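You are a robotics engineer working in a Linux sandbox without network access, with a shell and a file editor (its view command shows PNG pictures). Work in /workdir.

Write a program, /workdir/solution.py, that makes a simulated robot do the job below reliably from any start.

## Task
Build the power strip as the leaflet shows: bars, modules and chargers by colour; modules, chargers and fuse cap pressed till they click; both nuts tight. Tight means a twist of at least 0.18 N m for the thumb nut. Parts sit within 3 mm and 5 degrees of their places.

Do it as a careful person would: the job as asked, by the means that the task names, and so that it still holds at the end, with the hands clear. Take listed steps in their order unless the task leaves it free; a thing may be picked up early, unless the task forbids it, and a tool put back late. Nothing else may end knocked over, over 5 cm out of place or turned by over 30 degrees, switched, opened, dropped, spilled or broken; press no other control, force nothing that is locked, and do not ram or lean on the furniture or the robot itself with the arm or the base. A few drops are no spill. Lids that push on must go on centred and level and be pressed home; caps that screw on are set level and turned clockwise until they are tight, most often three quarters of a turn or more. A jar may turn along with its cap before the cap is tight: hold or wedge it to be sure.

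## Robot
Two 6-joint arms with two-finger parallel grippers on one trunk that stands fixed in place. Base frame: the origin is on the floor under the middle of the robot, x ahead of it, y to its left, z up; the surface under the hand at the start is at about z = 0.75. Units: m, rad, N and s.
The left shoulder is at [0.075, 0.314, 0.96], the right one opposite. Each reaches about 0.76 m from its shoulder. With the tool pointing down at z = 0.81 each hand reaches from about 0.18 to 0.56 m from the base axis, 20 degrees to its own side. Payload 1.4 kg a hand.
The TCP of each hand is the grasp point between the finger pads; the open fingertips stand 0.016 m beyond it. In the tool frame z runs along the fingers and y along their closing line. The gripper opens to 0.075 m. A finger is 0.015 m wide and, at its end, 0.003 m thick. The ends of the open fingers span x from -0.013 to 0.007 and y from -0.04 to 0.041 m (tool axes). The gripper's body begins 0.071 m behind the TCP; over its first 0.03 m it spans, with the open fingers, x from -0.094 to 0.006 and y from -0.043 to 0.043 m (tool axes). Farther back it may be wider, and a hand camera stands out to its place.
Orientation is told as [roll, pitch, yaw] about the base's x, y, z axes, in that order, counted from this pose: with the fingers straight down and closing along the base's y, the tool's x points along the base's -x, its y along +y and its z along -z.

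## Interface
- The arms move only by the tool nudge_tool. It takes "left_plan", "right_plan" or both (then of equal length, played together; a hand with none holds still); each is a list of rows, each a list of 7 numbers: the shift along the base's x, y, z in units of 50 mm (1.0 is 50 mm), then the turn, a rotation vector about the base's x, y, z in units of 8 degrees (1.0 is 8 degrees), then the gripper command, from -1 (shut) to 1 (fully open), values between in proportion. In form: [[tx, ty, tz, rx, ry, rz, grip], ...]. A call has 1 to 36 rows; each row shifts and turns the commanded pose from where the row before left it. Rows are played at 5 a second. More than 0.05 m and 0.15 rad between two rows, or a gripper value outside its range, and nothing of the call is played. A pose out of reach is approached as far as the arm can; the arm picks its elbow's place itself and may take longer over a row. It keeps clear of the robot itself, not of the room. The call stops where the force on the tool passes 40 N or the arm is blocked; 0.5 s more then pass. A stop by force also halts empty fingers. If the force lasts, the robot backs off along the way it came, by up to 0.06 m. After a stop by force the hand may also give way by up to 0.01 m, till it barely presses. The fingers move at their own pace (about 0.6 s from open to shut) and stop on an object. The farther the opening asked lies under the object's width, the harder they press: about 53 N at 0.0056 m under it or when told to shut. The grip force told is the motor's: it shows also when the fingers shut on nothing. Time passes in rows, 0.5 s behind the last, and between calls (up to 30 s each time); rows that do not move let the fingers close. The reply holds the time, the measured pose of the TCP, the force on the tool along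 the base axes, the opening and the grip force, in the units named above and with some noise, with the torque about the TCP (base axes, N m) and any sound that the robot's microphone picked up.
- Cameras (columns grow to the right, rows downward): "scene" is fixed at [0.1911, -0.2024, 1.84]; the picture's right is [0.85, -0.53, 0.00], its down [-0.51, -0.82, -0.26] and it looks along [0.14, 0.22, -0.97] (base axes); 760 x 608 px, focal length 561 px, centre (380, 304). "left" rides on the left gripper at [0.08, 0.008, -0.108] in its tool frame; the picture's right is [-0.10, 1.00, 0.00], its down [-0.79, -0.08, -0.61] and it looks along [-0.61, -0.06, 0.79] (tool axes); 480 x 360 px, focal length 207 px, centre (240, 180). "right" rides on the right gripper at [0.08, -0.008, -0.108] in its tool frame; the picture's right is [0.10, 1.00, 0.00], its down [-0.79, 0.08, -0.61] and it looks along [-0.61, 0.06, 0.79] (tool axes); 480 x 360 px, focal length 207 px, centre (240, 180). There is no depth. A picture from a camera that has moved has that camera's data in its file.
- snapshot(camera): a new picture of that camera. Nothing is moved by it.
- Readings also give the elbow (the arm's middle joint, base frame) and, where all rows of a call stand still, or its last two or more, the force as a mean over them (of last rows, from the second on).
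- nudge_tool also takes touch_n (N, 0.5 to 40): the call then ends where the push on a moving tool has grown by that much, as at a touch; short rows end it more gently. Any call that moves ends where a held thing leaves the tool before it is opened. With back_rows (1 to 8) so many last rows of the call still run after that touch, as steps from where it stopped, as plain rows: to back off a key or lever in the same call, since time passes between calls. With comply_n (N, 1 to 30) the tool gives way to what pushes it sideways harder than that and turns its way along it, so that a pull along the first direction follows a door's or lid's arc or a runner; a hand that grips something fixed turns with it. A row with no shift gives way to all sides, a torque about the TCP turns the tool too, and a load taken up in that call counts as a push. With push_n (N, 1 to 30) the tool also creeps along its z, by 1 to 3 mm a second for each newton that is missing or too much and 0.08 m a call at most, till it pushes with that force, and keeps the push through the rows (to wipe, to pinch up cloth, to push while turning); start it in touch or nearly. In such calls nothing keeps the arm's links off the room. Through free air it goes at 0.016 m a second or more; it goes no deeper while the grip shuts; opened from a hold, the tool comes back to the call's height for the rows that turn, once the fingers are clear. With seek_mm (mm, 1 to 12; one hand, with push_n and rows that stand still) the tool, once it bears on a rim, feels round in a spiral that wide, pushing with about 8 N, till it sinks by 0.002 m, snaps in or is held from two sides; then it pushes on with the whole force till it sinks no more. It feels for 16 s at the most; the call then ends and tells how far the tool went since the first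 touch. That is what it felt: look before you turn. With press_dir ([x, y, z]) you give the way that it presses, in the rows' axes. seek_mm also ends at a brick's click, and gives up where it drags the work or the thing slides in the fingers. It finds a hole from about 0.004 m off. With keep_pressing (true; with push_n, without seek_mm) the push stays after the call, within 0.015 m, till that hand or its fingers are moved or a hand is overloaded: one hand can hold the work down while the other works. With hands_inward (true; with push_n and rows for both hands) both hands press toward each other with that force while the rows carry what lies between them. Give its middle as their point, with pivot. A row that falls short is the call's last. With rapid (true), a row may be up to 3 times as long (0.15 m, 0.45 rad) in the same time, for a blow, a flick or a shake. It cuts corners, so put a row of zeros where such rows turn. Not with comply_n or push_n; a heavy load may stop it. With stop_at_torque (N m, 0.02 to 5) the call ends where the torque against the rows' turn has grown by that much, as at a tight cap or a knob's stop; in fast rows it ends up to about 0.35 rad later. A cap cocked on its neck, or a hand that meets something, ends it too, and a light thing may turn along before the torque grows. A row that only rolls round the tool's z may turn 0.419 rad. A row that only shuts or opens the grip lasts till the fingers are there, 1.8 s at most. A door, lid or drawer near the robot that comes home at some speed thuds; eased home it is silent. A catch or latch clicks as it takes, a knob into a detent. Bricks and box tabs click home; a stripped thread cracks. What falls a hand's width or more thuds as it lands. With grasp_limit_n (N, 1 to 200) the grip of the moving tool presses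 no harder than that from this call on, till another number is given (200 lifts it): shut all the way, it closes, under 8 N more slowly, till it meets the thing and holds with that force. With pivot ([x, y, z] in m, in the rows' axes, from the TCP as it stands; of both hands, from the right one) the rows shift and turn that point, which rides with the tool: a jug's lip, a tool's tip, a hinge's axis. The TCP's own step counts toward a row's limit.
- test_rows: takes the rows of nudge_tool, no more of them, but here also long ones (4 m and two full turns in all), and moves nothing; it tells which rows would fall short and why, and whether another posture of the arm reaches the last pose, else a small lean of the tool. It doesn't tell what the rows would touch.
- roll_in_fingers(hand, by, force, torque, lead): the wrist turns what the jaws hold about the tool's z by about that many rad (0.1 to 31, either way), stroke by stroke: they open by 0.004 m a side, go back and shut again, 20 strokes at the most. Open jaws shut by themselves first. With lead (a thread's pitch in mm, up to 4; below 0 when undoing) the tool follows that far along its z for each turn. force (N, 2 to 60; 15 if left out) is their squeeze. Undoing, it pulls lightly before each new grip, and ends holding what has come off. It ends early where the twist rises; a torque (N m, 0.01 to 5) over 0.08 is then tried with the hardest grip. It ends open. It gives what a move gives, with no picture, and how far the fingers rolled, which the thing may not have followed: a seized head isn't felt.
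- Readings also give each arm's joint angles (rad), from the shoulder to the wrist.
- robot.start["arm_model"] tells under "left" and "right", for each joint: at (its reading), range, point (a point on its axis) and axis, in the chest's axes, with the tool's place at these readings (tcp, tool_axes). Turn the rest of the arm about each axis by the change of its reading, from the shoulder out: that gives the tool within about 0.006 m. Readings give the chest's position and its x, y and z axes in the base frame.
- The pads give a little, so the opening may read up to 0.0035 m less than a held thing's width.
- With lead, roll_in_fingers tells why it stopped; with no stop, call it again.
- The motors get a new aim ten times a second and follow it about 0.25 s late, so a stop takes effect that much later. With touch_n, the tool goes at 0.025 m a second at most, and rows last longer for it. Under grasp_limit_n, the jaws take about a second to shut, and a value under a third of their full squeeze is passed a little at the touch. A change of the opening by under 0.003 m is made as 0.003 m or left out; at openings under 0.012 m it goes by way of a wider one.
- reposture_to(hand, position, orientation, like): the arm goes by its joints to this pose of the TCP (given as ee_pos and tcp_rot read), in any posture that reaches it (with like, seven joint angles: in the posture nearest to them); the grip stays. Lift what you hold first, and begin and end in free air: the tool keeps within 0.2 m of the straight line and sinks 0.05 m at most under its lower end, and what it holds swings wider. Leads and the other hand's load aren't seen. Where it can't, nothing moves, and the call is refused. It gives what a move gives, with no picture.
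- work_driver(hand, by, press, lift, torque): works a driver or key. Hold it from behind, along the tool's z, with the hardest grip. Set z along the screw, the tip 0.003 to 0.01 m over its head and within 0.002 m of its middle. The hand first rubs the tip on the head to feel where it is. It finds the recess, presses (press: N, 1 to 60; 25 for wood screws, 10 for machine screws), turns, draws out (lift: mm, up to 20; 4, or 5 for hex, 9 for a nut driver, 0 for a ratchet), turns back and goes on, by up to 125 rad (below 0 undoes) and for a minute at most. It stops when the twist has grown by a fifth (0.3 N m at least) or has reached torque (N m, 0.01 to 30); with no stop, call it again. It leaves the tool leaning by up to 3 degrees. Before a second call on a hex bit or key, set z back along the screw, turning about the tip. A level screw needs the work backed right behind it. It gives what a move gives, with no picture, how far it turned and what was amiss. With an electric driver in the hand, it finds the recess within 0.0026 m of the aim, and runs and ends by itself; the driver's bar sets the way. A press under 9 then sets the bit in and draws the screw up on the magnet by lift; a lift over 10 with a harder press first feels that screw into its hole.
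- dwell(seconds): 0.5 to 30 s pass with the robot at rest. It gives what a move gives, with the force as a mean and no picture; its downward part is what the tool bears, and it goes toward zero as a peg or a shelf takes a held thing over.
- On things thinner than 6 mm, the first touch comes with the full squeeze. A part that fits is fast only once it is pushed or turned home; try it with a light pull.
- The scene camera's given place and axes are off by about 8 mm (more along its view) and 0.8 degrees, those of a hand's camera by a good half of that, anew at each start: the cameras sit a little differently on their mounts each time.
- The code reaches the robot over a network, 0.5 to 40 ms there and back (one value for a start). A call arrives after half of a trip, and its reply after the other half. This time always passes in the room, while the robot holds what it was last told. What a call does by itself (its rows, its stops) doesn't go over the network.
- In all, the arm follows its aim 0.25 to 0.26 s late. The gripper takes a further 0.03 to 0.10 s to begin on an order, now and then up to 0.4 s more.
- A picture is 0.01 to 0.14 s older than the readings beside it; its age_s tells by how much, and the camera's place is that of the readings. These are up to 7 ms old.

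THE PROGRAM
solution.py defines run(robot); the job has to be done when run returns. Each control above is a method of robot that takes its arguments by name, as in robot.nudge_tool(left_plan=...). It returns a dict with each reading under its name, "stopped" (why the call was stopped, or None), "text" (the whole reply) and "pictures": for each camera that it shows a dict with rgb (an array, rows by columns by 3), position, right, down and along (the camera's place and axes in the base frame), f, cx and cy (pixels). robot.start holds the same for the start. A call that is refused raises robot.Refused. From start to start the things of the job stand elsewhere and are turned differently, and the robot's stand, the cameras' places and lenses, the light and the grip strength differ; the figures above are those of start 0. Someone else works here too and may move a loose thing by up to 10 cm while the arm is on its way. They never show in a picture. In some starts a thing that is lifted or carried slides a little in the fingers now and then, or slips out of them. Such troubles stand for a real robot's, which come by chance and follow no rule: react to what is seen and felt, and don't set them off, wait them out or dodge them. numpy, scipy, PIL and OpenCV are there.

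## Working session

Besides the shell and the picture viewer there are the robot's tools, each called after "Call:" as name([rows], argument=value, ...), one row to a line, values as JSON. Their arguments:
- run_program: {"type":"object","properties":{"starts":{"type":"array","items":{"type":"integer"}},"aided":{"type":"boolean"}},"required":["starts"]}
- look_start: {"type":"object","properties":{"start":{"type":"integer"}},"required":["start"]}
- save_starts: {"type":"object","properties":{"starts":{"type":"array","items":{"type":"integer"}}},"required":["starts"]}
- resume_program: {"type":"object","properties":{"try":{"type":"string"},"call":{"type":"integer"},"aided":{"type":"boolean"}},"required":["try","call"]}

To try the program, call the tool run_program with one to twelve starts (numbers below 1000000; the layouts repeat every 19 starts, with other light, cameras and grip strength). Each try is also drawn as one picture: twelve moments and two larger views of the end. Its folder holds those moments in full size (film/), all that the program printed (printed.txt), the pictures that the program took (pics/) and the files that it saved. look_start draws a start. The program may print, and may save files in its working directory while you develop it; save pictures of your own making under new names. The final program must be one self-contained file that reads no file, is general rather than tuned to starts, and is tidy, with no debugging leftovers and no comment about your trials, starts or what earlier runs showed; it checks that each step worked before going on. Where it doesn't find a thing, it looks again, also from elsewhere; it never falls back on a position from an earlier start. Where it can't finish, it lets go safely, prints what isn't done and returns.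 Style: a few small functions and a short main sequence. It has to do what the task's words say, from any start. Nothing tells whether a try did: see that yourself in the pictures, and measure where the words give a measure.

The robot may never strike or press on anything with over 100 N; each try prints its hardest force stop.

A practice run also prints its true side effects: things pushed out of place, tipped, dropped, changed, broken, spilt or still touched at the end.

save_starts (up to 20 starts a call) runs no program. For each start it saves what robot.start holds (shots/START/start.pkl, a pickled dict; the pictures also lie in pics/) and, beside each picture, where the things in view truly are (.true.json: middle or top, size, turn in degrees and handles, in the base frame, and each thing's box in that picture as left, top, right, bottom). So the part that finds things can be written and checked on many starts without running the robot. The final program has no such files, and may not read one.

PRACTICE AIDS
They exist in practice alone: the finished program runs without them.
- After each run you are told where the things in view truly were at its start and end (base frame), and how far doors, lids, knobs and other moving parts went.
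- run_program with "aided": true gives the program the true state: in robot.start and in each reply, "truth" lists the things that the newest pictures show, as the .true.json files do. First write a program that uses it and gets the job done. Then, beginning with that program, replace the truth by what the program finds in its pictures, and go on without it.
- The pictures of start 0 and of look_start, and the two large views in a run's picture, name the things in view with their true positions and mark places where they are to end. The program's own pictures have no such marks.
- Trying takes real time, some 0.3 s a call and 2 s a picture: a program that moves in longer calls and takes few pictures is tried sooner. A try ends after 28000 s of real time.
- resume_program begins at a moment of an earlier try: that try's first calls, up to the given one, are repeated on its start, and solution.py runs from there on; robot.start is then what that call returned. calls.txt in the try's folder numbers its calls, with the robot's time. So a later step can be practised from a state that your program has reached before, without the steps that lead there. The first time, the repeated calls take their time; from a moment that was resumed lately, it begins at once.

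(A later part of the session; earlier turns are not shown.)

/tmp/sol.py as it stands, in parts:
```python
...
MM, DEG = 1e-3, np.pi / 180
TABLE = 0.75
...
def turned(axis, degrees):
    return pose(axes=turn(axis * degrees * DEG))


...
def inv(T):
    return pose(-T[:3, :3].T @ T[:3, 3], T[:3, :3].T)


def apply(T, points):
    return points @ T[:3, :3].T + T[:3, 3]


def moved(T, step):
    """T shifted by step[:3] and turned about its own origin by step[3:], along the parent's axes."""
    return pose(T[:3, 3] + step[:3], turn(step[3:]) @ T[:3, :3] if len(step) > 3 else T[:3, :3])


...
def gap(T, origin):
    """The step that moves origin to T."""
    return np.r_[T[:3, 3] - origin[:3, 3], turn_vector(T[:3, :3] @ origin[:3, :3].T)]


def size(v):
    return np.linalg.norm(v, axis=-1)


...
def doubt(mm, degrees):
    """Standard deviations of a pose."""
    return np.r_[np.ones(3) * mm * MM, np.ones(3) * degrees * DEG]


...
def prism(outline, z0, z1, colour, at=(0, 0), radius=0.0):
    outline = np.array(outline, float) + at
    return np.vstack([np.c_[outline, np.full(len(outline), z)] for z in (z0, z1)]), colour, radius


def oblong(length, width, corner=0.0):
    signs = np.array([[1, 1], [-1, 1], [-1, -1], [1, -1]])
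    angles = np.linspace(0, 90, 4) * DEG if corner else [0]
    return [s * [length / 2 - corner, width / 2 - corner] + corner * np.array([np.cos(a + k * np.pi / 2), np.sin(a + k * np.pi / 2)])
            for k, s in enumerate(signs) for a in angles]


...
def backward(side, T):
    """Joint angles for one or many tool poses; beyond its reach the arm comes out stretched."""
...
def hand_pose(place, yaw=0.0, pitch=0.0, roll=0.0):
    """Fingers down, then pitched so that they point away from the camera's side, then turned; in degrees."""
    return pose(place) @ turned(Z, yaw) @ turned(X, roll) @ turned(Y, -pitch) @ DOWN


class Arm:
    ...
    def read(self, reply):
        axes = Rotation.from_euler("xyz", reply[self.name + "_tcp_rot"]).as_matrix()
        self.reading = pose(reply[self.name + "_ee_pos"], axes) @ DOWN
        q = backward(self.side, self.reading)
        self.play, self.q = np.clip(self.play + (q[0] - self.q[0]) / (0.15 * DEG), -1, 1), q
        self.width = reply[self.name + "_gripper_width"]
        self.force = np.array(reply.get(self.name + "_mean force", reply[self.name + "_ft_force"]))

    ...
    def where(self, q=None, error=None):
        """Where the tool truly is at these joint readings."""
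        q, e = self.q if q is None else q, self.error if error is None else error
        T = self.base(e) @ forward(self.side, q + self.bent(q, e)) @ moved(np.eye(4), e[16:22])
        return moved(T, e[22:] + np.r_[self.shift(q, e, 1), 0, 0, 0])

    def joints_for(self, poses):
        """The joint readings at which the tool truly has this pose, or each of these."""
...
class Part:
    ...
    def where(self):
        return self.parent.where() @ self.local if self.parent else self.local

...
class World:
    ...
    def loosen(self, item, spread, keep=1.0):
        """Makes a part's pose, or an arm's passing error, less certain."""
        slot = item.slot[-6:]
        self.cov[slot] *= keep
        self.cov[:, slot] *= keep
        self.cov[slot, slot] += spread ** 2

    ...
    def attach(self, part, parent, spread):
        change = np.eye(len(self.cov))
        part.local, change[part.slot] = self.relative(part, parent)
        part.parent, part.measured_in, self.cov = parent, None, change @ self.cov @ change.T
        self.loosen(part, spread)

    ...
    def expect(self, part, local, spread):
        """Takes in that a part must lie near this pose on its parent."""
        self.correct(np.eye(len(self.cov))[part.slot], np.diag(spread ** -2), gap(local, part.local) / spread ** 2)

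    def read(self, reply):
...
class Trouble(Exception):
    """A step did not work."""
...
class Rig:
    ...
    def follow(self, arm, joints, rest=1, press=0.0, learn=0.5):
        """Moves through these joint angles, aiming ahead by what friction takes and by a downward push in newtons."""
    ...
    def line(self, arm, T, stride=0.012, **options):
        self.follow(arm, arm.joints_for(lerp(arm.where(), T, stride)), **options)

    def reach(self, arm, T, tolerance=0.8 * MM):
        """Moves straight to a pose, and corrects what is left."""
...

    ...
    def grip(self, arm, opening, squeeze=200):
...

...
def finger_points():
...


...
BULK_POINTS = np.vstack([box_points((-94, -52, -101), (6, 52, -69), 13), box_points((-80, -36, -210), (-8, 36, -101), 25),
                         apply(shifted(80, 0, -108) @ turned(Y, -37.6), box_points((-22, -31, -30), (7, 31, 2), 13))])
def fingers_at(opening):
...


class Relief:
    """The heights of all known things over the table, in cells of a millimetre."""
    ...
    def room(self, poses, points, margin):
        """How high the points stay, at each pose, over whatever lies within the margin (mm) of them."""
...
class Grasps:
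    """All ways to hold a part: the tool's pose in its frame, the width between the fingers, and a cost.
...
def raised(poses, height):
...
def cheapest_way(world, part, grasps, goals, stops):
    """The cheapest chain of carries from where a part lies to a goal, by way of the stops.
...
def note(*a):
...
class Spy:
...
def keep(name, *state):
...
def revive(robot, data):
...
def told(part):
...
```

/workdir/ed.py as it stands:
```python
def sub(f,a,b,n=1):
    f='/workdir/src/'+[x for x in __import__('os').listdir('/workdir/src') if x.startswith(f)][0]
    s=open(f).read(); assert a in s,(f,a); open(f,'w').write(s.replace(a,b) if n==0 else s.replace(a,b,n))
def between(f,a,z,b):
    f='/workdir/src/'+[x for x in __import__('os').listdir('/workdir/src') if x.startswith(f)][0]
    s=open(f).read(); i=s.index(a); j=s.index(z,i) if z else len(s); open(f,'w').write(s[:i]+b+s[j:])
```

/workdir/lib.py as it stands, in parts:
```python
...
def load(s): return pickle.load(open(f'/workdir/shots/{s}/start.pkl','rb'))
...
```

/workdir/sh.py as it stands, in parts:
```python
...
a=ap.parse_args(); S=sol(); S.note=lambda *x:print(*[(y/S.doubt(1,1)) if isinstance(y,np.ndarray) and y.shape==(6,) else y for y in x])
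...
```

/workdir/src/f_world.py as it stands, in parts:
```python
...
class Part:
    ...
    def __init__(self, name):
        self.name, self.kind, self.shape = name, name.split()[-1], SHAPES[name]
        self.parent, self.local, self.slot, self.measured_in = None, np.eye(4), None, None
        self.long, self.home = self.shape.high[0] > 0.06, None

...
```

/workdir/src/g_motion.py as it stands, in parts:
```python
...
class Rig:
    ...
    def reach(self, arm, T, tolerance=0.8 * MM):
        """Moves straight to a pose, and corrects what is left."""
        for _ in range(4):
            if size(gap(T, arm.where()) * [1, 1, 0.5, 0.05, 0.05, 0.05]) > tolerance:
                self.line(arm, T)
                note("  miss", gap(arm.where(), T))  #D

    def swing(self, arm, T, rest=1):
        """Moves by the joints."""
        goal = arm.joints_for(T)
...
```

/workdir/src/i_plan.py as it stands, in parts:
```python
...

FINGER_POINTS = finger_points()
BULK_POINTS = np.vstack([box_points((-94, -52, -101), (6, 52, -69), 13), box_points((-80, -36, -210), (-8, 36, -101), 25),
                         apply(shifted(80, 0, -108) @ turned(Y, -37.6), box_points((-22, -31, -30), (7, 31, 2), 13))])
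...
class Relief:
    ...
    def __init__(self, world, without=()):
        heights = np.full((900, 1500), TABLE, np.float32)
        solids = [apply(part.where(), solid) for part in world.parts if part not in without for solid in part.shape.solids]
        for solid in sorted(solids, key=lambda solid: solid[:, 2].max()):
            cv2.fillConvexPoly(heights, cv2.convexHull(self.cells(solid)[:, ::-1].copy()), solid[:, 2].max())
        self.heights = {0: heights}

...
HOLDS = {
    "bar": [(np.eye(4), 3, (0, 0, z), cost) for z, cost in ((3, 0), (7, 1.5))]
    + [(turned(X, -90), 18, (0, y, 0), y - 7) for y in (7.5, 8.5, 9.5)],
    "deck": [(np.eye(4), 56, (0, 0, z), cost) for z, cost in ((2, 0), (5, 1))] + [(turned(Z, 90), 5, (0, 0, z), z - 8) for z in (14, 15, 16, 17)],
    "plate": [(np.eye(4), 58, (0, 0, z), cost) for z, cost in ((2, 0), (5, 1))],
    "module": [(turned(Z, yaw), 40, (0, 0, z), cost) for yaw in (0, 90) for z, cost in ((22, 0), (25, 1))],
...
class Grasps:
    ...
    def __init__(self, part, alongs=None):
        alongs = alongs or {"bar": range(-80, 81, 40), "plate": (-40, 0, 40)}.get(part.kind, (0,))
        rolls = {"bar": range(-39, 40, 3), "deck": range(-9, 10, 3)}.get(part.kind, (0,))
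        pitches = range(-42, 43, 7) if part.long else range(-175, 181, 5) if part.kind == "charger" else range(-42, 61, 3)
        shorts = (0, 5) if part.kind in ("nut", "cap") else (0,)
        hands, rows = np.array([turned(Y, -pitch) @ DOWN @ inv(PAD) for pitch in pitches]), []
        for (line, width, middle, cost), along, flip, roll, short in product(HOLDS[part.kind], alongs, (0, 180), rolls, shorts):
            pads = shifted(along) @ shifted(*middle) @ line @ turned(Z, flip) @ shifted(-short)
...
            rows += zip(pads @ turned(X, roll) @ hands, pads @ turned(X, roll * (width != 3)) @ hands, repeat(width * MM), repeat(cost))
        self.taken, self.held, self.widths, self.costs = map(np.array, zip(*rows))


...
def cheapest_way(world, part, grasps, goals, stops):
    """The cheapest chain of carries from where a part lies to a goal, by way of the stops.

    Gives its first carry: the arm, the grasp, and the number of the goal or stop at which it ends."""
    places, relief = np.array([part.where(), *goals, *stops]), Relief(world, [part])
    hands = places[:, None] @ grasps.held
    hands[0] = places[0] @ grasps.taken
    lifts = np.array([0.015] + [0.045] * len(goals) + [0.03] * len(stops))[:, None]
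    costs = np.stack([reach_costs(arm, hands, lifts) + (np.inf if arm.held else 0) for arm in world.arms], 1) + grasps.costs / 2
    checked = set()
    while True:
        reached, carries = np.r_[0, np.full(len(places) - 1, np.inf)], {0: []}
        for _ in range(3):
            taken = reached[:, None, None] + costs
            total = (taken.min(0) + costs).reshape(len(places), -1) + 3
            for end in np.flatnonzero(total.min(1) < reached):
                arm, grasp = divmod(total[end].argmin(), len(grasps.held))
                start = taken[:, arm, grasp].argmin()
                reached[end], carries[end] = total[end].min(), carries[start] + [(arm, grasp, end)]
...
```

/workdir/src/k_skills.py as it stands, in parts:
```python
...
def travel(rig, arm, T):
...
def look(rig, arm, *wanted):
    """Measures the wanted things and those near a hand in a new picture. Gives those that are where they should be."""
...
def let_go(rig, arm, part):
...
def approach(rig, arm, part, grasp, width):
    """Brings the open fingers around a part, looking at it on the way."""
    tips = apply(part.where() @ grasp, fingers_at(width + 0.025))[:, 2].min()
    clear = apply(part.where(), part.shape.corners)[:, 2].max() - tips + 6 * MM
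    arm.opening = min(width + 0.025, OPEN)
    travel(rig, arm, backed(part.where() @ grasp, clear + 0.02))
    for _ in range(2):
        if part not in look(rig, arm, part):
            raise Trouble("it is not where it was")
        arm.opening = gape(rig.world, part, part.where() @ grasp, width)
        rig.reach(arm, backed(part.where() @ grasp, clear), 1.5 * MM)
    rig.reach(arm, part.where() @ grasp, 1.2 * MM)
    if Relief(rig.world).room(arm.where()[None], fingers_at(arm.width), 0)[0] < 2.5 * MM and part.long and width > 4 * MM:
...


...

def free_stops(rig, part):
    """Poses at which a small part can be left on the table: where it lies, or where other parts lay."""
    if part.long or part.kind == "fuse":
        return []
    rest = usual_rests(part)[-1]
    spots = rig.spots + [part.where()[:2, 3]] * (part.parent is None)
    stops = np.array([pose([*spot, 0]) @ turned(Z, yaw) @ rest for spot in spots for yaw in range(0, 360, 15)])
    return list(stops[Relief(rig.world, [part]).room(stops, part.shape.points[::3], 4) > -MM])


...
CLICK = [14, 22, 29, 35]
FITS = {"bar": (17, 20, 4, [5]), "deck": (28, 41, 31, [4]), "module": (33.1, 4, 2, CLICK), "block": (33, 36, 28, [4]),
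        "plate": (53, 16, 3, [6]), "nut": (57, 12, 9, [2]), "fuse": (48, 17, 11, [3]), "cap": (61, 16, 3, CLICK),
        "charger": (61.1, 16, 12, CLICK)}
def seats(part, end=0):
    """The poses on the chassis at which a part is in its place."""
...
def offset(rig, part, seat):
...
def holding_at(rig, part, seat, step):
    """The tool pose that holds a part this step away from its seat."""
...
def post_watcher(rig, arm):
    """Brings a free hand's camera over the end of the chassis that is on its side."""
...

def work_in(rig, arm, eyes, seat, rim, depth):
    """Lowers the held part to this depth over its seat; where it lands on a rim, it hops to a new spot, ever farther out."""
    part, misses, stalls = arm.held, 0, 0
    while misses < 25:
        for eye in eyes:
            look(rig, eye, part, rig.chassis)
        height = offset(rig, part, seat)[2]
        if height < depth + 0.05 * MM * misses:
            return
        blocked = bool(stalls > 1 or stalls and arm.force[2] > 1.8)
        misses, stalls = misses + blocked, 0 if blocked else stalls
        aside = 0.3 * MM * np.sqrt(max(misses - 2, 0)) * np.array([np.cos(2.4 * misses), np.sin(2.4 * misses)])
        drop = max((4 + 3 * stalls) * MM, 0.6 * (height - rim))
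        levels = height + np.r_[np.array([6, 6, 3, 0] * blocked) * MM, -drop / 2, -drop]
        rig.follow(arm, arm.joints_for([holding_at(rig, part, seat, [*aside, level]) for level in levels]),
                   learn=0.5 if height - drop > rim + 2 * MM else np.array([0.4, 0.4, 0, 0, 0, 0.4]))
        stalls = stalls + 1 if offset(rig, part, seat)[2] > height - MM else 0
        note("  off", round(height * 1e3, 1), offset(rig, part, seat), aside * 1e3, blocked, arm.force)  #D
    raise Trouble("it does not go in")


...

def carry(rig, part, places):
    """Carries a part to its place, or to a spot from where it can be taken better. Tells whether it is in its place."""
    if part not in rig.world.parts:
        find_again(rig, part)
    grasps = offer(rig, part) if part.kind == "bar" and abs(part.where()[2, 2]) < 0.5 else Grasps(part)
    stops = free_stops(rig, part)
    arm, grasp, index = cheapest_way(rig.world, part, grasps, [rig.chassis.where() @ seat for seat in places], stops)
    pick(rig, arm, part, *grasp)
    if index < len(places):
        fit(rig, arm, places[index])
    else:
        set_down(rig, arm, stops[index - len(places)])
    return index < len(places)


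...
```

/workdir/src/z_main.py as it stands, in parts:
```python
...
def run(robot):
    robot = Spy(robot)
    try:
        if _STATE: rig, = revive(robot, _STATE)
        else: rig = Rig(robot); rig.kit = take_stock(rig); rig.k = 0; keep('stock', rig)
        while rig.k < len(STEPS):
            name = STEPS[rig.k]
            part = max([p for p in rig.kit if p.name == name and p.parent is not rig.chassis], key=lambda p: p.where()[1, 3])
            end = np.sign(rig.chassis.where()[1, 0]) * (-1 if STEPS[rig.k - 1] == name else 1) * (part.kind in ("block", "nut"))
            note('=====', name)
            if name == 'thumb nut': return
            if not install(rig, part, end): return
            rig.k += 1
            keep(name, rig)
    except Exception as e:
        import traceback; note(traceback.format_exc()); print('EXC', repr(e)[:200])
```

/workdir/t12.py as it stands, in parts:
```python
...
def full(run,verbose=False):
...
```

```bash
cd /workdir && export OMP_NUM_THREADS=1; cat > /tmp/q.py <<'E'
import sys,re; sys.path.insert(0,'/workdir')
from t11 import *
for y,z,yaw,p,r,t in pickle.load(open('/workdir/runs/021_start7/out.pkl','rb')):
    m=re.findall(r'row (\d): ([^;]*); short by ([\d.]+) m',t)
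    if not m: print(y,z,yaw,p,r,'ok'); continue
    x=.12+float(m[-1][2]); T=hand_pose([x,y,z],yaw,p,r); P=apply(T,np.vstack([BULK_POINTS,fingers_at(.075)]))
    d=np.maximum.reduce([P[:,0]-.16,np.abs(P[:,1])-.45,P[:,2]-.88,.82-P[:,2]])
    print(y,z,yaw,p,r,[(a,b[-14:]) for a,b,c in m],'x=%.3f'%x,'model gap %.0f'%(d.min()*1e3),backward(1,T)/DEG)
E
python3 /tmp/q.py
```

```text
0.06 0.775 0 0 0 [('4', "e robot's body")] x=0.168 model gap -3 [-57.7  21.8 130.8  27.4  -0.   57.7]
0.06 0.775 45 0 0 [('4', "e robot's body")] x=0.210 model gap -3 [-49.1  20.6 132.7  26.7  -0.   94.1]
0.06 0.775 -45 0 0 [('4', ' the other arm')] x=0.259 model gap 13 [-49.7  33.3 111.4  35.3  -0.    4.7]
0.06 0.775 -90 0 0 [('2', ' the other arm')] x=0.128 model gap -25 [-76.5  23.1 128.8  28.2  -0.  -13.5]
0.06 0.775 -135 0 0 [('2', ' the other arm')] x=0.141 model gap -25 [-79.6  20.4 132.9  26.6  -0.  -55.4]
0.06 0.775 -90 0 9 [('2', ' the other arm')] x=0.128 model gap -29 [-81.6  22.4 130.6  25.7   8.9  -8.5]
0.06 0.775 -90 0 -9 [('2', ' the other arm')] x=0.128 model gap -29 [-71.7  25.2 126.   31.6  -8.5 -18.5]
0.06 0.775 -90 20 0 [('2', ' the other arm')] x=0.128 model gap -30 [-73.1   9.2 148.6   2.9  -5.7 -15.9]
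0.06 0.775 0 -20 0 [('4', "e robot's body")] x=0.162 model gap 9 [-50.2  33.5 119.8  39.8 -15.2  48.4]
0.06 0.775 0 20 0 [('4', "e robot's body")] x=0.304 model gap 3 [-46.4  26.  123.   16.9  14.3  44.6]
0.4 0.775 0 0 0 [('4', "e robot's body")] x=0.174 model gap -3 [ 32.3   5.2 154.   20.8  -0.  -32.3]
0.4 0.775 45 0 0 [('4', "e robot's body")] x=0.207 model gap -3 [ 36.4  11.4 146.2  22.5  -0.    8.6]
0.4 0.775 90 0 0 [('4', "e robot's body")] x=0.225 model gap 3 [ 41.1  11.  146.7  22.3  -0.   48.9]
0.4 0.775 -45 0 0 [('4', "e robot's body")] x=0.216 model gap -3 [ 20.2   7.5 151.2  21.3  -0.  -65.2]
0.4 0.775 -90 0 0 [('4', "e robot's body")] x=0.225 model gap 3 [  18.7    2.6  156.8   20.5   -0.  -108.7]
0.4 0.775 135 0 0 [('4', "e robot's body")] x=0.276 model gap 13 [ 35.3  12.3 144.9  22.8  -0.   99.7]
0.4 0.775 -90 0 -9 [('4', "e robot's body")] x=0.216 model gap 3 [  17.1    8.6  150.9   29.1    2.6 -106.9]
0.4 0.775 0 -20 0 [('4', "e robot's body")] x=0.166 model gap 11 [ 26.1  22.7 140.4  35.    8.7 -24.7]
0.4 0.775 0 20 0 [('4', "e robot's body")] x=0.303 model gap 2 [ 23.7  11.8 145.2   4.6  -7.9 -22.4]
0.06 0.83 0 0 0 [('4', "e robot's body")] x=0.172 model gap 5 [-57.   13.3 125.9  40.7  -0.   57. ]
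0.06 0.83 45 0 0 [('4', "e robot's body")] x=0.204 model gap -3 [-50.   10.7 129.3  40.   -0.   95. ]
0.06 0.83 -45 0 0 [('4', ' the other arm')] x=0.340 model gap 85 [-41.1  37.5  89.4  53.1  -0.   -3.9]
0.06 0.83 -90 0 0 [('2', ' the other arm')] x=0.128 model gap -30 [-76.5  14.4 124.5  41.1  -0.  -13.5]
0.06 0.83 -135 0 0 [('2', ' the other arm')] x=0.141 model gap -30 [-79.6  11.3 128.5  40.2  -0.  -55.4]
0.06 0.83 -90 0 9 [('2', ' the other arm')] x=0.128 model gap -30 [-81.6  13.5 126.4  38.8   8.9  -8.5]
0.06 0.83 -90 0 -9 [('2', ' the other arm')] x=0.128 model gap -29 [-71.7  16.8 122.   44.1  -8.5 -18.5]
0.06 0.83 -90 20 0 [('2', ' the other arm')] x=0.128 model gap -30 [-73.1  -2.3 143.3  19.8  -5.7 -15.9]
0.06 0.83 0 -20 0 [('4', "e robot's body")] x=0.177 model gap 6 [-48.1  26.8 114.2  52.7 -14.8  46.3]
0.06 0.83 0 20 0 [('4', "e robot's body")] x=0.181 model gap -3 [-66.3   5.9 133.8  32.   18.2  64.9]
0.06 0.9 0 0 0 ok
0.06 0.9 45 0 0 ok
0.06 0.9 -45 0 0 [('4', ' the other arm')] x=0.336 model gap 122 [-41.4  32.3  81.2  66.5  -0.   -3.6]
0.06 0.9 -90 0 0 [('2', ' the other arm')] x=0.128 model gap 4 [-76.5   7.3 115.4  57.4  -0.  -13.5]
0.06 0.9 -135 0 0 [('2', ' the other arm')] x=0.141 model gap 4 [-79.6   3.8 119.2  57.   -0.  -55.4]
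0.06 0.9 -90 0 9 [('2', ' the other arm')] x=0.128 model gap -2 [-81.6   6.  117.3  55.4   8.9  -8.5]
0.06 0.9 -90 0 -9 [('2', ' the other arm')] x=0.128 model gap 3 [-71.7   9.7 113.1  60.1  -8.5 -18.5]
0.06 0.9 -90 20 0 [('2', ' the other arm')] x=0.128 model gap 3 [-73.1 -10.8 132.6  39.   -5.7 -15.9]
0.06 0.9 0 -20 0 [('3', ' the shoulder)')] x=0.132 model gap 4 [-54.7  13.  115.   63.9 -16.2  53. ]
0.06 0.9 0 20 0 ok
0.46 0.775 0 0 0 [('4', "e robot's body")] x=0.172 model gap -3 [ 45.7  11.8 145.6  22.6  -0.  -45.7]
0.46 0.775 45 0 0 [('4', "e robot's body")] x=0.140 model gap -6 [ 59.8  11.4 146.2  22.5  -0.  -14.8]
0.46 0.775 90 0 0 ok
0.46 0.775 -45 0 0 [('4', "e robot's body")] x=0.214 model gap 6 [ 34.8  12.1 145.1  22.7  -0.  -79.8]
0.46 0.775 135 0 0 [('4', "e robot's body")] x=0.226 model gap -6 [ 54.8  13.6 143.1  23.3  -0.   80.2]
0.46 0.775 -90 0 -9 [('4', ' the shoulder)')] x=0.241 model gap 28 [  29.3   16.4  140.1   31.4    4.4 -119. ]
0.46 0.775 0 -20 0 [('4', "e robot's body")] x=0.163 model gap 10 [ 38.5  26.2 133.6  36.   12.3 -36.8]
0.46 0.775 0 20 0 [('4', "e robot's body")] x=0.196 model gap -21 [ 53.    3.7 154.3   9.6 -15.9 -51.3]
0.5 0.775 0 0 0 [('4', "e robot's body")] x=0.135 model gap -12 [ 59.2  13.4 143.4  23.2  -0.  -59.2]
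0.5 0.775 45 0 0 ok
0.5 0.775 90 0 0 ok
0.5 0.775 -45 0 0 [('4', "e robot's body")] x=0.185 model gap -7 [ 47.3  12.9 144.1  23.   -0.  -92.3]
0.5 0.775 135 0 0 ok
0.5 0.775 0 -20 0 [('4', "e robot's body")] x=0.135 model gap -10 [ 49.1  26.7 132.5  34.2  15.  -47.3]
0.5 0.775 0 20 0 [('4', "e robot's body")] x=0.135 model gap -12 [ 73.4   6.6 150.5  17.  -19.1 -72.4]
0.54 0.775 0 0 0 ok
0.54 0.775 45 0 0 ok
0.54 0.775 90 0 0 ok
0.54 0.775 -45 0 0 [('4', "e robot's body")] x=0.145 model gap -4 [  60.9   14.4  141.9   23.6   -0.  -105.9]
0.54 0.775 135 0 0 ok
0.54 0.775 0 -20 0 ok
0.54 0.775 0 20 0 ok
```

```bash
cd /workdir
python3 - <<'E'
from ed import *
sub('i_','''        heights = np.full((900, 1500), TABLE, np.float32)
        solids = [apply(part.where(), solid) for part in world.parts if part not in without for solid in part.shape.solids]
''','''        heights = np.full((900, 1500), TABLE, np.float32)
        solids = [CHEST] + [apply(part.where(), solid) for part in world.parts if part not in without for solid in part.shape.solids]
''')
sub('i_','''FINGER_POINTS = finger_points()
''','''CHEST = prism(oblong(330, 930), 820, 885, "black")[0] * MM
FINGER_POINTS = finger_points()
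''')
sub('i_','for z, cost in ((3, 0), (7, 1.5))]','for z, cost in ((3, 0), (7, 1.5), (10, 4))]')
sub('i_','''    "plate": [(np.eye(4), 58, (0, 0, z), cost) for z, cost in ((2, 0), (5, 1))],''','''    "plate": [(np.eye(4), 58, (0, 0, z), cost) for z, cost in ((2, 0), (5, 1))] + [(turned(Z, 90), 8.7, (0, 0, 4), 3)],''')
sub('i_','"plate": (-40, 0, 40)','"plate": (-50, 0, 50)')
sub('i_','''            cost += abs(along) / 20 + 1.5 * short + abs(roll) * (2 if width == 18 else 0.7 - 0.04 * middle[2] if width == 3 else 0.5)''',
'''            cost += abs(along) * (1 + cost) / 25 + 1.5 * short + abs(roll) * (2 if width == 18 else 0.9 - 0.06 * middle[2] if width == 3 else 0.5)''')
sub('i_','''    checked = set()
''','''    costs[0] += 5 * sum(size(hands[0, :, :3, :3] - failed[:3, :3]).max(1) < 0.25 for failed in part.failed)
    checked = set()
''')
sub('f_','self.long, self.home = self.shape.high[0] > 0.06, None','self.long, self.home, self.failed = self.shape.high[0] > 0.06, None, []')
sub('g_','''        """Moves straight to a pose, and corrects what is left."""
        for _ in range(4):
            if size(gap(T, arm.where()) * [1, 1, 0.5, 0.05, 0.05, 0.05]) > tolerance:
                self.line(arm, T)
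                note("  miss", gap(arm.where(), T))  #D
''','''        """Moves straight to a pose, and corrects what is left."""
        for allowed in tolerance * np.array([1, 1, 1, 1.3, 1.7, 2.5]):
            if size(gap(T, arm.where()) * [1, 1, 0.5, 0.05, 0.05, 0.05]) < allowed:
                return
            self.line(arm, T)
            note("  miss", gap(arm.where(), T))  #D
        raise Trouble("the hand cannot get there")
''')
between('k_','    if Relief(rig.world).room(arm.where()[None]','def free_stops','''    if clear < 11 * MM:
        rig.line(arm, part.where() @ grasp, press=5, learn=0)


def lift(rig, arm):
    """Draws the held part up, ever harder if it sticks, and then out from under the robot's chest."""
    top = raised(arm.where(), 0.03)
    for pull in (0, 3, 6, 10, 15, 21):
        rig.line(arm, top, 0.006, press=-pull, learn=0)
        if arm.where()[2, 3] > top[2, 3] - 0.014:
            break
    else:
        raise Trouble("it is stuck")
    under = CHEST[:, 0].max() + 0.025 - apply(arm.held.where(), arm.held.shape.corners)[:, 0].min()
    if under > 0 or pull:
        rig.line(arm, moved(arm.where(), X * max(under, 0)))


def pick(rig, arm, part, taken, held, width):
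    world, giver, tips = rig.world, part.parent, not np.allclose(taken, held)
    part.failed.append(part.where() @ taken)
    approach(rig, arm, part, taken, width)
    look(rig, arm); told(part)  #D
    part.home = part.home if giver in (*rig.arms, rig.chassis) else part.where()
    for squeeze in (6,) if tips else (15, 200) if part.long else (200,):
        rig.grip(arm, 0, squeeze)
    if not max(width - 4 * MM, MM) < arm.width < width + 4 * MM:
        raise Trouble("the fingers did not close on it")
    world.attach(part, arm, doubt((0.5, 4, 0.5), (40 if tips else 3, 1, 5)))
    world.expect(part, inv(held), doubt((50, 0.5, 50), (1, 50, 1)))
    arm.held, arm.held_width = part, width
    if giver in rig.arms:
        let_go(rig, giver, part)
    else:
        lift(rig, arm)
    if tips:
        rig.grip(arm, 0)
    look(rig, arm, part)
    part.failed.pop()
    told(part); note("in hand", gap(part.local, inv(held)), arm.width)  #D


''')
between('k_','def work_in','def carry','''def height_over(rig, part, seat):
    """How far a part's higher end is over its seat."""
    step = offset(rig, part, seat)
    return step[2] + abs(step[4]) * 0.135 * part.long


def press_home(rig, arm, seat, pushes):
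    """Pushes the held part down ever harder, till a snap is heard. Tells whether it snapped, if it is meant to."""
    rig.heard = ""
    rig.line(arm, holding_at(rig, arm.held, seat, Z * 0), 0.005, press=1, learn=0)
    note("  off", offset(rig, arm.held, seat))  #D
    for push in pushes:
        rig.follow(arm, [arm.q], rest=2, press=push, learn=0)
        if "snap" in rig.heard:
            break
    rig.follow(arm, [arm.q], press=1, learn=0)
    rig.world.loosen(rig.chassis, doubt((1, 1, 0), (0, 0, 0.3)))
    note("PRESSED", "snap" in rig.heard, offset(rig, arm.held, seat))  #D
    return "snap" in rig.heard or pushes is not CLICK


def work_in(rig, arm, eyes, seat):
    """Lowers the held part into its seat; where it lands on a rim, it hops to a new spot, ever farther out."""
    part, misses, stalls = arm.held, 0, 0
    _, rim, depth, pushes = FITS[part.kind]
    while misses < 25:
        for eye in eyes:
            look(rig, eye, part, rig.chassis)
        height = height_over(rig, part, seat)
        inside = height < (depth + min(0.4 * misses, 2.5)) * MM
        if inside and press_home(rig, arm, seat, pushes):
            return
        blocked = bool(inside or stalls > 1 or stalls and arm.force[2] > 1.8)
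        misses, stalls = misses + blocked, 0 if blocked else stalls
        aside = 0.3 * MM * np.sqrt(max(misses - 2, 0)) * np.array([np.cos(2.4 * misses), np.sin(2.4 * misses)])
        drop = max((4 + 3 * stalls) * MM, 0.6 * (height - rim * MM))
        levels = height + np.r_[np.array([6, 6, 3, 0] * blocked) * MM, -drop / 2, -drop]
        rig.follow(arm, arm.joints_for([holding_at(rig, part, seat, [*aside, level]) for level in levels]),
                   learn=0.5 if height - drop > (rim + 2) * MM else np.array([0.4, 0.4, 0, 0, 0, 0.4]) * (not stalls))
        stalls = stalls + 1 if height_over(rig, part, seat) > height - MM else 0
        note("  off", round(height * 1e3, 1), offset(rig, part, seat), aside * 1e3, blocked, arm.force)  #D
    raise Trouble("it does not go in")


def fit(rig, arm, seat):
    part = arm.held
    travel(rig, arm, holding_at(rig, part, seat, Z * (FITS[part.kind][1] + 25) * MM))
    eyes = [arm, post_watcher(rig, rig.arms[arm.side > 0])] if part.long else [arm]
    keep("over " + part.name, rig)  #D
    if part.kind == "nut": raise KeyError  #D
    work_in(rig, arm, eyes, seat)
    rig.world.attach(part, rig.chassis, doubt(1.5, 2))
    let_go(rig, arm, part)
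    seen = part in look(rig, arm, part)
    note("PLACED", part.name, seen, offset(rig, part, seat)); told(part); told(rig.chassis)  #D
    rig.world.expect(part, seat, doubt((1, 0.5, 0.3), (0.3, 0.3, 1)))


''')
E
sed -i 's/        if _STATE: rig, = revive(robot, _STATE)/        if _STATE:\n            rig, = revive(robot, _STATE)\n            for p in rig.kit + rig.world.parts: p.__dict__.setdefault("failed", [])/' src/z_main.py; ls runs/020_start40/state*plate* runs/020_start41/state*plate* runs/020_start39/state* runs/020_start45/state*grey*; python3 build.py '--state=runs/020_start40/state_566*'
```

```text
runs/020_start39/state_102_brown_bar.pkl
runs/020_start39/state_48_stock.pkl
runs/020_start39/state_61_over_brown_bar.pkl
runs/020_start40/state_528_over_face_plate.pkl
runs/020_start40/state_566_face_plate.pkl
runs/020_start41/state_486_over_face_plate.pkl
runs/020_start41/state_551_face_plate.pkl
runs/020_start45/state_262_over_grey_module.pkl
runs/020_start45/state_360_over_grey_module.pkl
runs/020_start45/state_466_over_grey_module.pkl
runs/020_start45/state_492_grey_module.pkl
```

Call:
resume_program(try="020_start40", call=566, aided=true)

```text
start 40: the program ran to its end; ended at 702 s after 0 calls; force stops 0; side effects: none; picture: runs/022_start40/film.png
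truly, at the start (base frame, m): strip chassis middle [0.388, -0.029, 0.784], turned -87.0 degrees; brown bus bar middle [0.496, 0.162, 0.761], turned -87.0 degrees; green bus bar middle [0.529, 0.164, 0.761], turned -87.0 degrees; blue bus bar middle [0.463, 0.16, 0.761], turned -87.0 degrees; module deck middle [0.541, -0.195, 0.766], turned -94.0 degrees; face plate middle [0.253, -0.08, 0.764], turned -82.0 degrees; end block middle [0.358, -0.256, 0.761], turned -93.0 degrees; end block middle [0.331, -0.453, 0.76], turned 4.0 degrees; fuse module middle [0.246, 0.267, 0.766], turned -74.0 degrees; lamp module middle [0.314, 0.272, 0.765], turned -81.0 degrees; white socket module middle [0.227, 0.366, 0.764], turned 22.0 degrees; red socket module middle [0.399, 0.227, 0.764], turned -87.0 degrees; blue socket module middle [0.248, 0.178, 0.764], turned 59.0 degrees; usb module middle [0.414, 0.467, 0.764], turned 73.0 degrees; thumb nut middle [0.296, -0.369, 0.758], turned -33.0 degrees; thumb nut middle [0.438, -0.291, 0.758], turned -173.0 degrees
truly, at the end (base frame, m): strip chassis middle [0.388, -0.029, 0.784], turned -87.0 degrees; brown bus bar middle [0.368, -0.028, 0.767], turned -87.0 degrees; green bus bar middle [0.388, -0.03, 0.767], turned -87.0 degrees; blue bus bar middle [0.407, -0.029, 0.767], turned -87.0 degrees; module deck middle [0.388, -0.028, 0.782], turned -87.0 degrees; face plate middle [0.388, -0.028, 0.805], turned -87.0 degrees; end block middle [0.379, 0.144, 0.793], turned -86.0 degrees; end block middle [0.397, -0.201, 0.793], turned 93.0 degrees; fuse module middle [0.382, 0.097, 0.799], turned -87.0 degrees; lamp module middle [0.384, 0.047, 0.799], turned -87.0 degrees; white socket module middle [0.387, -0.003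, 0.797], turned -87.0 degrees; red socket module middle [0.389, -0.053, 0.797], turned -86.0 degrees; blue socket module middle [0.392, -0.103, 0.797], turned 93.0 degrees; usb module middle [0.394, -0.153, 0.797], turned -87.0 degrees; thumb nut middle [0.296, -0.369, 0.758], turned -33.0 degrees; thumb nut middle [0.438, -0.291, 0.758], turned -173.0 degrees
```

```bash
cd /workdir; ./lg 022 | cut -c1-200 | head -40
```

```text
===== thumb nut
```

```bash
cd /workdir && cat > exp/e12.py <<'E'
STRICT=True
def run(robot):
  robot = Spy(robot); rig, = revive(robot, _STATE); w = rig.world
  for p in rig.kit + rig.world.parts: p.__dict__.setdefault("failed", [])
  try:
    part = max([p for p in rig.kit if p.name == 'thumb nut'], key=lambda p: p.where()[1, 3]); S = seats(part, 1)
    arm, grasp, i = cheapest_way(w, part, Grasps(part), [rig.chassis.where() @ s for s in S], []); seat = S[i]
    pick(rig, arm, part, *grasp)
    travel(rig, arm, holding_at(rig, part, seat, Z * 35 * MM))
    for h in (25, 18, 15, 15):
        look(rig, arm, part, rig.chassis); rig.reach(arm, holding_at(rig, part, seat, Z * h * MM), .5 * MM); note('off', offset(rig, part, seat))
    keep('over', rig, part, arm, seat)
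    for h in (11, 8, 5, 2):
        rig.line(arm, holding_at(rig, part, seat, Z * h * MM), learn=0); look(rig, arm, part, rig.chassis); note('off', offset(rig, part, seat)); told(part)
    for by in (1, 3, 6, 12, 20, 20):
        r = robot.roll_in_fingers(hand=arm.name, by=by, lead=1.0, torque=0.3, force=20); w.read(r); arm.aim = arm.reading
        note(r['text']); look(rig, arm); told(part)
        if 'twist' in r['text']: break
  except Exception as e:
    import traceback; note(traceback.format_exc()); print('EXC', repr(e)[:200])
E
python3 build.py exp/e12.py '--state=runs/020_start40/state_566*'
```

```text
(no output)
```

Call:
resume_program(try="020_start40", call=566, aided=true)

```text
start 40: the program ran to its end; ended at 898 s after 47 calls; force stops 0; side effects: none; picture: runs/023_start40/film.png
truly, at the start (base frame, m): strip chassis middle [0.388, -0.029, 0.784], turned -87.0 degrees; brown bus bar middle [0.496, 0.162, 0.761], turned -87.0 degrees; green bus bar middle [0.529, 0.164, 0.761], turned -87.0 degrees; blue bus bar middle [0.463, 0.16, 0.761], turned -87.0 degrees; module deck middle [0.541, -0.195, 0.766], turned -94.0 degrees; face plate middle [0.253, -0.08, 0.764], turned -82.0 degrees; end block middle [0.358, -0.256, 0.761], turned -93.0 degrees; end block middle [0.331, -0.453, 0.76], turned 4.0 degrees; fuse module middle [0.246, 0.267, 0.766], turned -74.0 degrees; lamp module middle [0.314, 0.272, 0.765], turned -81.0 degrees; white socket module middle [0.227, 0.366, 0.764], turned 22.0 degrees; red socket module middle [0.399, 0.227, 0.764], turned -87.0 degrees; blue socket module middle [0.248, 0.178, 0.764], turned 59.0 degrees; usb module middle [0.414, 0.467, 0.764], turned 73.0 degrees; thumb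 nut middle [0.296, -0.369, 0.758], turned -33.0 degrees; thumb nut middle [0.438, -0.291, 0.758], turned -173.0 degrees
truly, at the end (base frame, m): strip chassis middle [0.387, -0.029, 0.784], turned -87.0 degrees; module deck middle [0.388, -0.028, 0.782], turned -87.0 degrees; face plate middle [0.388, -0.028, 0.805], turned -87.0 degrees; end block middle [0.379, 0.144, 0.793], turned -86.0 degrees; end block middle [0.397, -0.201, 0.793], turned 93.0 degrees; cartridge fuse middle [0.398, 0.307, 0.769], turned -87.0 degrees; fuse module middle [0.382, 0.097, 0.799], turned -87.0 degrees; lamp module middle [0.384, 0.047, 0.799], turned -87.0 degrees; white socket module middle [0.387, -0.003, 0.797], turned -87.0 degrees; red socket module middle [0.389, -0.053, 0.797], turned -87.0 degrees; blue socket module middle [0.391, -0.103, 0.797], turned 93.0 degrees; usb module middle [0.394, -0.153, 0.797], turned -87.0 degrees; thumb nut middle [0.296, -0.369, 0.758], turned -33.0 degrees; thumb nut middle [0.311, -0.075, 0.766], turned -75.0 degrees; fuse cap middle [0.571, 0.257, 0.762], turned 107.0 degrees; white test charger middle [0.492, -0.507, 0.761], turned -33.0 degrees
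```

```bash
cd /workdir; ./lg 023 '^see|shot|^left_|^chest|elbow|miss' | cut -c1-300 | head -90
```

```text
way thumb nut 3.0223 [(1, 1484, 14)] 24 5
route left 17 0.0 0.0662
#567 707.4 l 18 at [262.5 478.8 948.1] lag [-4.7 -0.4 2.3] F [ 0.8 1.2 -0.1] w 54.1
route right 13 0.0203 0.0181
#568 711.2 r 16 at [ 436.7 -289.8 810.3] lag [2.6 1.2 3.1] F [ 1.5 0.1 -0.2] w 51.7
#570 712.8 r 3 at [ 438.3 -289.2 789. ] lag [-0.8 0. -1.1] F [-0.1 0.1 0. ] w 40.7
#572 714.1 r 2 at [ 436.3 -291.6 786.6] lag [2.8 1.3 5.1] F [ 1.2 0.3 -0.6] w 40.7
#573 715.0 r 2 at [ 435.9 -291.2 786.8] lag [4.3 2.7 5.4] F [ 0. -0.5 -0.5] w 40.7
#574 716.0 r 2 at [ 438.8 -291.2 789. ] lag [3.5 2.3 4.7] F [-0.2 -0.7 -0.5] w 40.7
#575 716.9 r 2 at [ 436.4 -290.4 787. ] lag [0.7 2.7 2.5] F [ 0.7 -0.7 0.5] w 40.7
#576 718.0 r 3 at [ 437.3 -289.2 769.8] lag [0.3 1.7 0.5] F [-1.5 1. 0.8] w 40.7
 TRUE thumb nut est [ 437.6 -289.9 757.5] 52.6 true {[0.438, -0.291, 0.758], 'yaw': -173.0, 'tilt': 0}
#578 719.5 r 2 {'grasp_limit_n': 200} at [ 437.9 -288.1 769.6] lag [0. 1.4 0.9] F [ 0.3 -0.1 1.1] w 26.0
#579 721.4 r 7 at [ 440.1 -288.3 800.3] lag [1.6 1.1 6.7] F [ 0.8 0.5 -0.6] w 26.0
 TRUE thumb nut est [ 441. -287.9 787.2] 52.5 true {[0.441, -0.289, 0.788], 'yaw': -173.0, 'tilt': 0}
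in hand [-0.6 0.1 0.2 -0. -1.5 0.1] 0.026
route right 9 0.0171 0.0181
#581 724.6 r 11 at [ 394.9 -200.5 862.4] lag [1.3 0.6 4.4] F [ 0.5 -0. -0.3] w 26.0
#583 726.2 r 2 at [ 395.9 -198.2 851.8] lag [ 1.7 0.5 -0.8] F [ 0. -0.7 1.1] w 26.0
#584 727.1 r 2 at [ 396.5 -198.1 851.2] lag [ 1.9 0.2 -0.1] F [ 0.9 -0.2 0.7] w 26.0
#585 728.0 r 2 at [ 396.2 -198.4 850.7] lag [2.4 0.7 1.1] F [-1.6 -0.7 -0.5] w 26.0
off [-0.2 -0. 25.3 -0. -0. 0.1]
#587 729.7 r 2 at [ 394.9 -198.7 842.3] lag [ 2.9 -0.3 0.7] F [-2.2 -0.4 -0.3] w 26.0
#588 730.6 r 2 at [ 396.6 -198.2 844.1] lag [3.5 0.2 2.4] F [-0.8 0.2 -0.4] w 26.0
#589 731.5 r 2 at [ 396.9 -198.3 844. ] lag [ 2. -0.3 0.9] F [-0.2 1.4 0. ] w 26.0
#590 732.5 r 2 at [ 396.9 -198.3 844.1] lag [ 1.3 -0.1 0.8] F [-0.9 -0.2 0.4] w 26.0
off [-0.3 0.7 18.7 0.1 0. -0. ]
#592 734.2 r 2 at [ 396.2 -198.9 840.2] lag [ 1.5 -0.2 -0.6] F [ 0.1 -0.1 0.3] w 26.0
off [ 0.3 -0.1 14.8 -0.1 0. 0.4]
off [ 0.2 -0.1 14.7 -0.1 0.1 0.3]
KEEP 593 over
#594 736.1 r 2 at [ 396. -198.9 836.5] lag [ 1.6 -0. -0.6] F [ 0.5 -1.2 1.6] w 26.0
off [ 0. -0.5 11.1 -0.2 -0. 0. ]
 TRUE thumb nut est [ 395.8 -198.6 824.3] 108.0 true {[0.396, -0.201, 0.828], 'yaw': -117.0, 'tilt': 3}
#596 737.9 r 2 at [ 396. -198.6 836.4] lag [ 1.7 -0.3 -3.6] F [0.8 0.5 1.5] w 26.0
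off [ 0. -0.5 11. -0.2 -0. -0. ]
 TRUE thumb nut est [ 395.8 -198.6 824.2] 107.9 true {[0.396, -0.201, 0.828], 'yaw': -117.0, 'tilt': 3}
#598 739.7 r 2 at [ 396. -198.6 836.4] lag [ 1.4 0.5 -6.5] F [0.4 0.3 4.8] w 26.0
off [-0. -0.5 10.9 -0.2 0. -0. ]
 TRUE thumb nut est [ 395.8 -198.5 824.1] 107.9 true {[0.396, -0.201, 0.828], 'yaw': -117.0, 'tilt': 3}
#600 741.5 r 2 at [ 395.9 -198.7 836.3] lag [ 1.7 0.2 -9.5] F [ 0.8 -0.1 5.9] w 26.0
off [-0. -0.6 10.9 -0.2 0. -0. ]
 TRUE thumb nut est [ 395.7 -198.5 824.1] 107.9 true {[0.396, -0.201, 0.828], 'yaw': -117.0, 'tilt': 3}
clock: 748.1
right_ee_pos: [0.3981, -0.1991, 0.83]
right_tcp_rot: [-0.035, 0.037, -0.23]
right_ft_force: [-0.1, -0.3, 0.9]
right_mean force: [0.14, 0.06, 0.94]
right_ft_torque: [0.01, 0.02, 0.01]
right_gripper_width: 0.0414
right_grip_force: 0.0
right_joint angles: [0.239, 0.625, 0.0, 1.62, 0.946, 1.585, 0.469]
fingers rolled: 0.995
strokes: 1
 TRUE thumb nut est [ 397.9 -198.1 817.1] 51.0 true {[0.387, -0.186, 0.82], 'yaw': -134.0, 'tilt': 90}
clock: 798.8
right_ee_pos: [0.3984, -0.2008, 0.8303]
right_tcp_rot: [-0.066, -0.007, -1.115]
right_ft_force: [0.9, -0.1, -0.5]
right_mean force: [0.35, 0.1, 0.13]
right_ft_torque: [-0.05, 0.03, 0.05]
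right_gripper_width: 0.075
right_grip_force: 0.0
right_joint angles: [0.178, 0.532, 0.0, 1.759, 0.911, 1.595, 1.293]
fingers rolled: 3.002
strokes: 2
 TRUE thumb nut est [ 399.2 -201.6 819. ] 0.2 true {[0.311, -0.075, 0.766], 'yaw': -75.0, 'tilt': 103}
clock: 830.5
right_ee_pos: [0.4003, -0.1997, 0.8269]
right_tcp_rot: [-0.074, 0.009, -0.806]
right_ft_force: [1.3, 0.2, 0.0]
right_mean force: [0.76, -0.29, -0.14]
right_ft_torque: [-0.08, 0.02, 0.01]
right_gripper_width: 0.0117
right_grip_force: 0.0
right_joint angles: [0.197, 0.593, 0.0, 1.681, 0.935, 1.602, 1.005]
fingers rolled: 6.004
strokes: 3
 TRUE thumb nut est [ 401.5 -201.7 814.2] 17.7 true {[0.311, -0.075, 0.766], 'yaw': -75.0, 'tilt': 103}
clock: 890.6
right_ee_pos: [0.4022, -0.1991, 0.8247]
right_tcp_rot: [-0.078, 0.061, -0.157]
right_ft_force: [0.7, -0.6, 1.0]
right_mean force: [0.21, -0.52, 0.59]
right_ft_torque: [0.01, 0.01, 0.0]
right_gripper_width: 0.0328
right_grip_force: 0.0
right_joint angles: [0.258, 0.686, 0.0, 1.545, 0.997, 1.618, 0.415]
fingers rolled: 12.008
strokes: 5
```

```bash
cd /workdir && export OMP_NUM_THREADS=1; grep -E "^see|shot" runs/023_start40/log.txt | sed -n 1,45p | cut -c1-110 | grep -E "nut|shot"; cat sh.py; python3 sh.py 023_start40 2 3 7 11 -f -c
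```

```text
#569 shot 0 right
see right thumb nut 99 0.91 False [-0.7  0.4  0.1 -0.2  0.  -0.1]
#571 shot 1 right
see right thumb nut 99 0.89 False [ 0.2  0.   0.3 -0.2  0.  -0. ]
#577 shot 2 right
see right thumb nut 99 0.64 False [-1.1  0.2 -0.9 -0.2 -0.1  0.2]
#580 shot 3 right
see right thumb nut 91 0.72 False [ 0.1  0.3  0.6 -1.4 -0.1  0. ]
#582 shot 4 right
see right thumb nut 96 0.87 False [0. 0. 0. 0. 0. 0.]
#586 shot 5 right
see right thumb nut 96 0.83 False [0. 0. 0. 0. 0. 0.]
#591 shot 6 right
see right thumb nut 96 0.79 False [0. 0. 0. 0. 0. 0.]
#!/usr/bin/env python3
# sh.py run idx... [-s scale] [-c x0,y0,x1,y1] [-f (fit first)] [-n (no overlay)]
from lib import *
import sys,argparse,glob
ap=argparse.ArgumentParser(); ap.add_argument('run'); ap.add_argument('idx',nargs='+',type=int); ap.add_argument('-s',type=float,default=2); ap.add_argument('-c',default='0,0,480,360'); ap.add_argument('-f',action='store_true'); ap.add_argument('-n',action='store_true'); ap.add_argument('-k',type=int,default=2)
a=ap.parse_args(); S=sol(); S.note=lambda *x:print(*[(y/S.doubt(1,1)) if isinstance(y,np.ndarray) and y.shape==(6,) else y for y in x])
run=glob.glob('runs/'+a.run+'*')[0][5:]
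sh=shots(run); x0,y0,x1,y1=map(int,a.c.split(',')); ims=[]
for i in a.idx:
    d=sh[i]; w,arm,v=world_of(S,d,run)
    if a.f:
        class R: world=w; view=staticmethod(lambda arm:v); chassis=w.parts[0]
        S.look(R,arm)
    im=cv2.warpAffine(d['pic']['rgb'],np.float32([[a.s,0,-x0*a.s],[0,a.s,-y0*a.s]]),(int((x1-x0)*a.s),int((y1-y0)*a.s)),flags=cv2.INTER_CUBIC)
    C=arm.where()@arm.mount
    for p in [] if a.n else w.parts:
        L=S.inv(C)@p.where(); e=S.visible_edges(v,p.shape,L,w.scene(C,p))
        if not len(e.points): continue
        o,wt,_=e.offsets(L,1.5)
        for u,ok in zip((v.pixels(S.apply(L,e.points))-[x0,y0])*a.s,(wt>0)&(abs(o)<.9)): cv2.circle(im,tuple(np.round(u*8).astype(int)),5,(0,255,255) if ok else (255,0,255),-1,cv2.LINE_AA,3)
    cv2.putText(im,'%d #%d'%(i%len(sh),d['call']),(4,14),0,.5,(255,255,0))
    ims.append(im)
save('a.png',montage(ims,min(a.k,len(ims))))usage: sh.py [-h] [-s S] [-c C] [-f] [-n] [-k K] run idx [idx ...]
sh.py: error: argument -c: expected one argument
```

View /workdir/v/a.png

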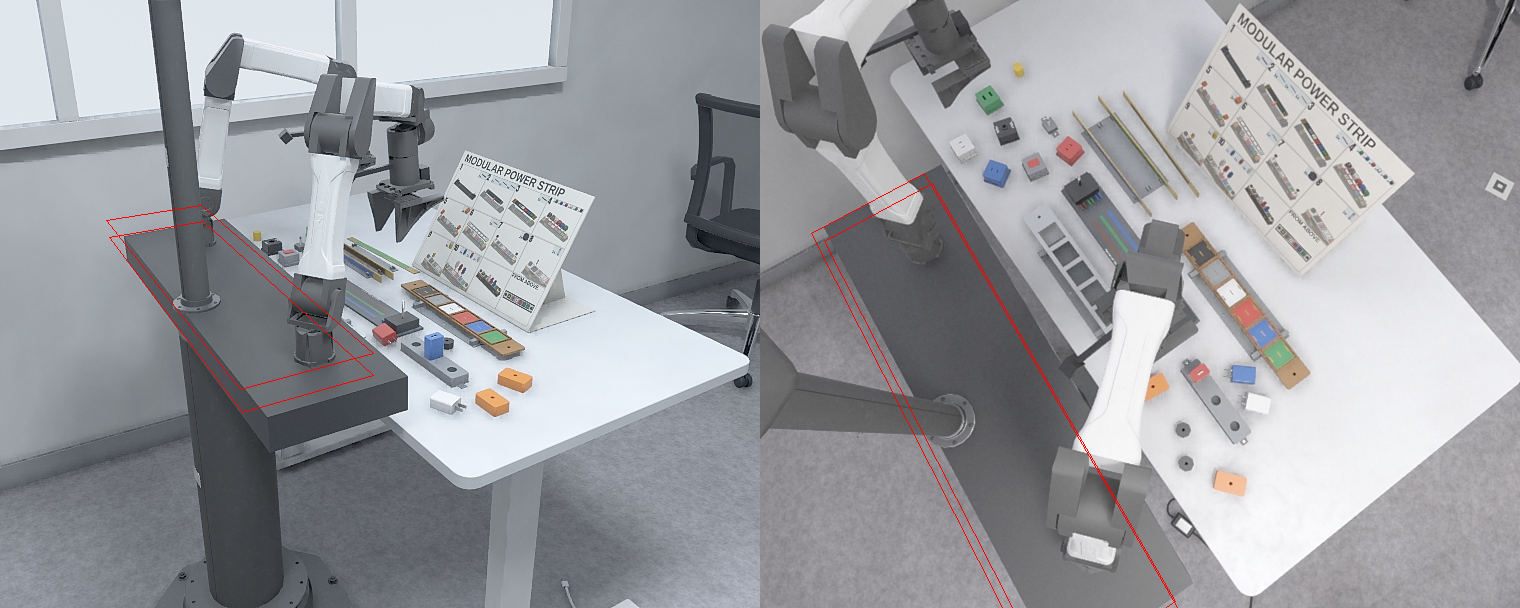

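```bash
cd /workdir && export OMP_NUM_THREADS=1; python3 sh.py 023_start40 1 3 4 7 11 12 -f -s 4 -c 160,90,290,220 -k 3 >/dev/null; python3 -c "
import cv2,numpy as np
im=cv2.imread('v/a.png'); cv2.imwrite('v/a.png',(255*(im/255.)**.6).astype(np.uint8))"
```

```text
(no output)
```

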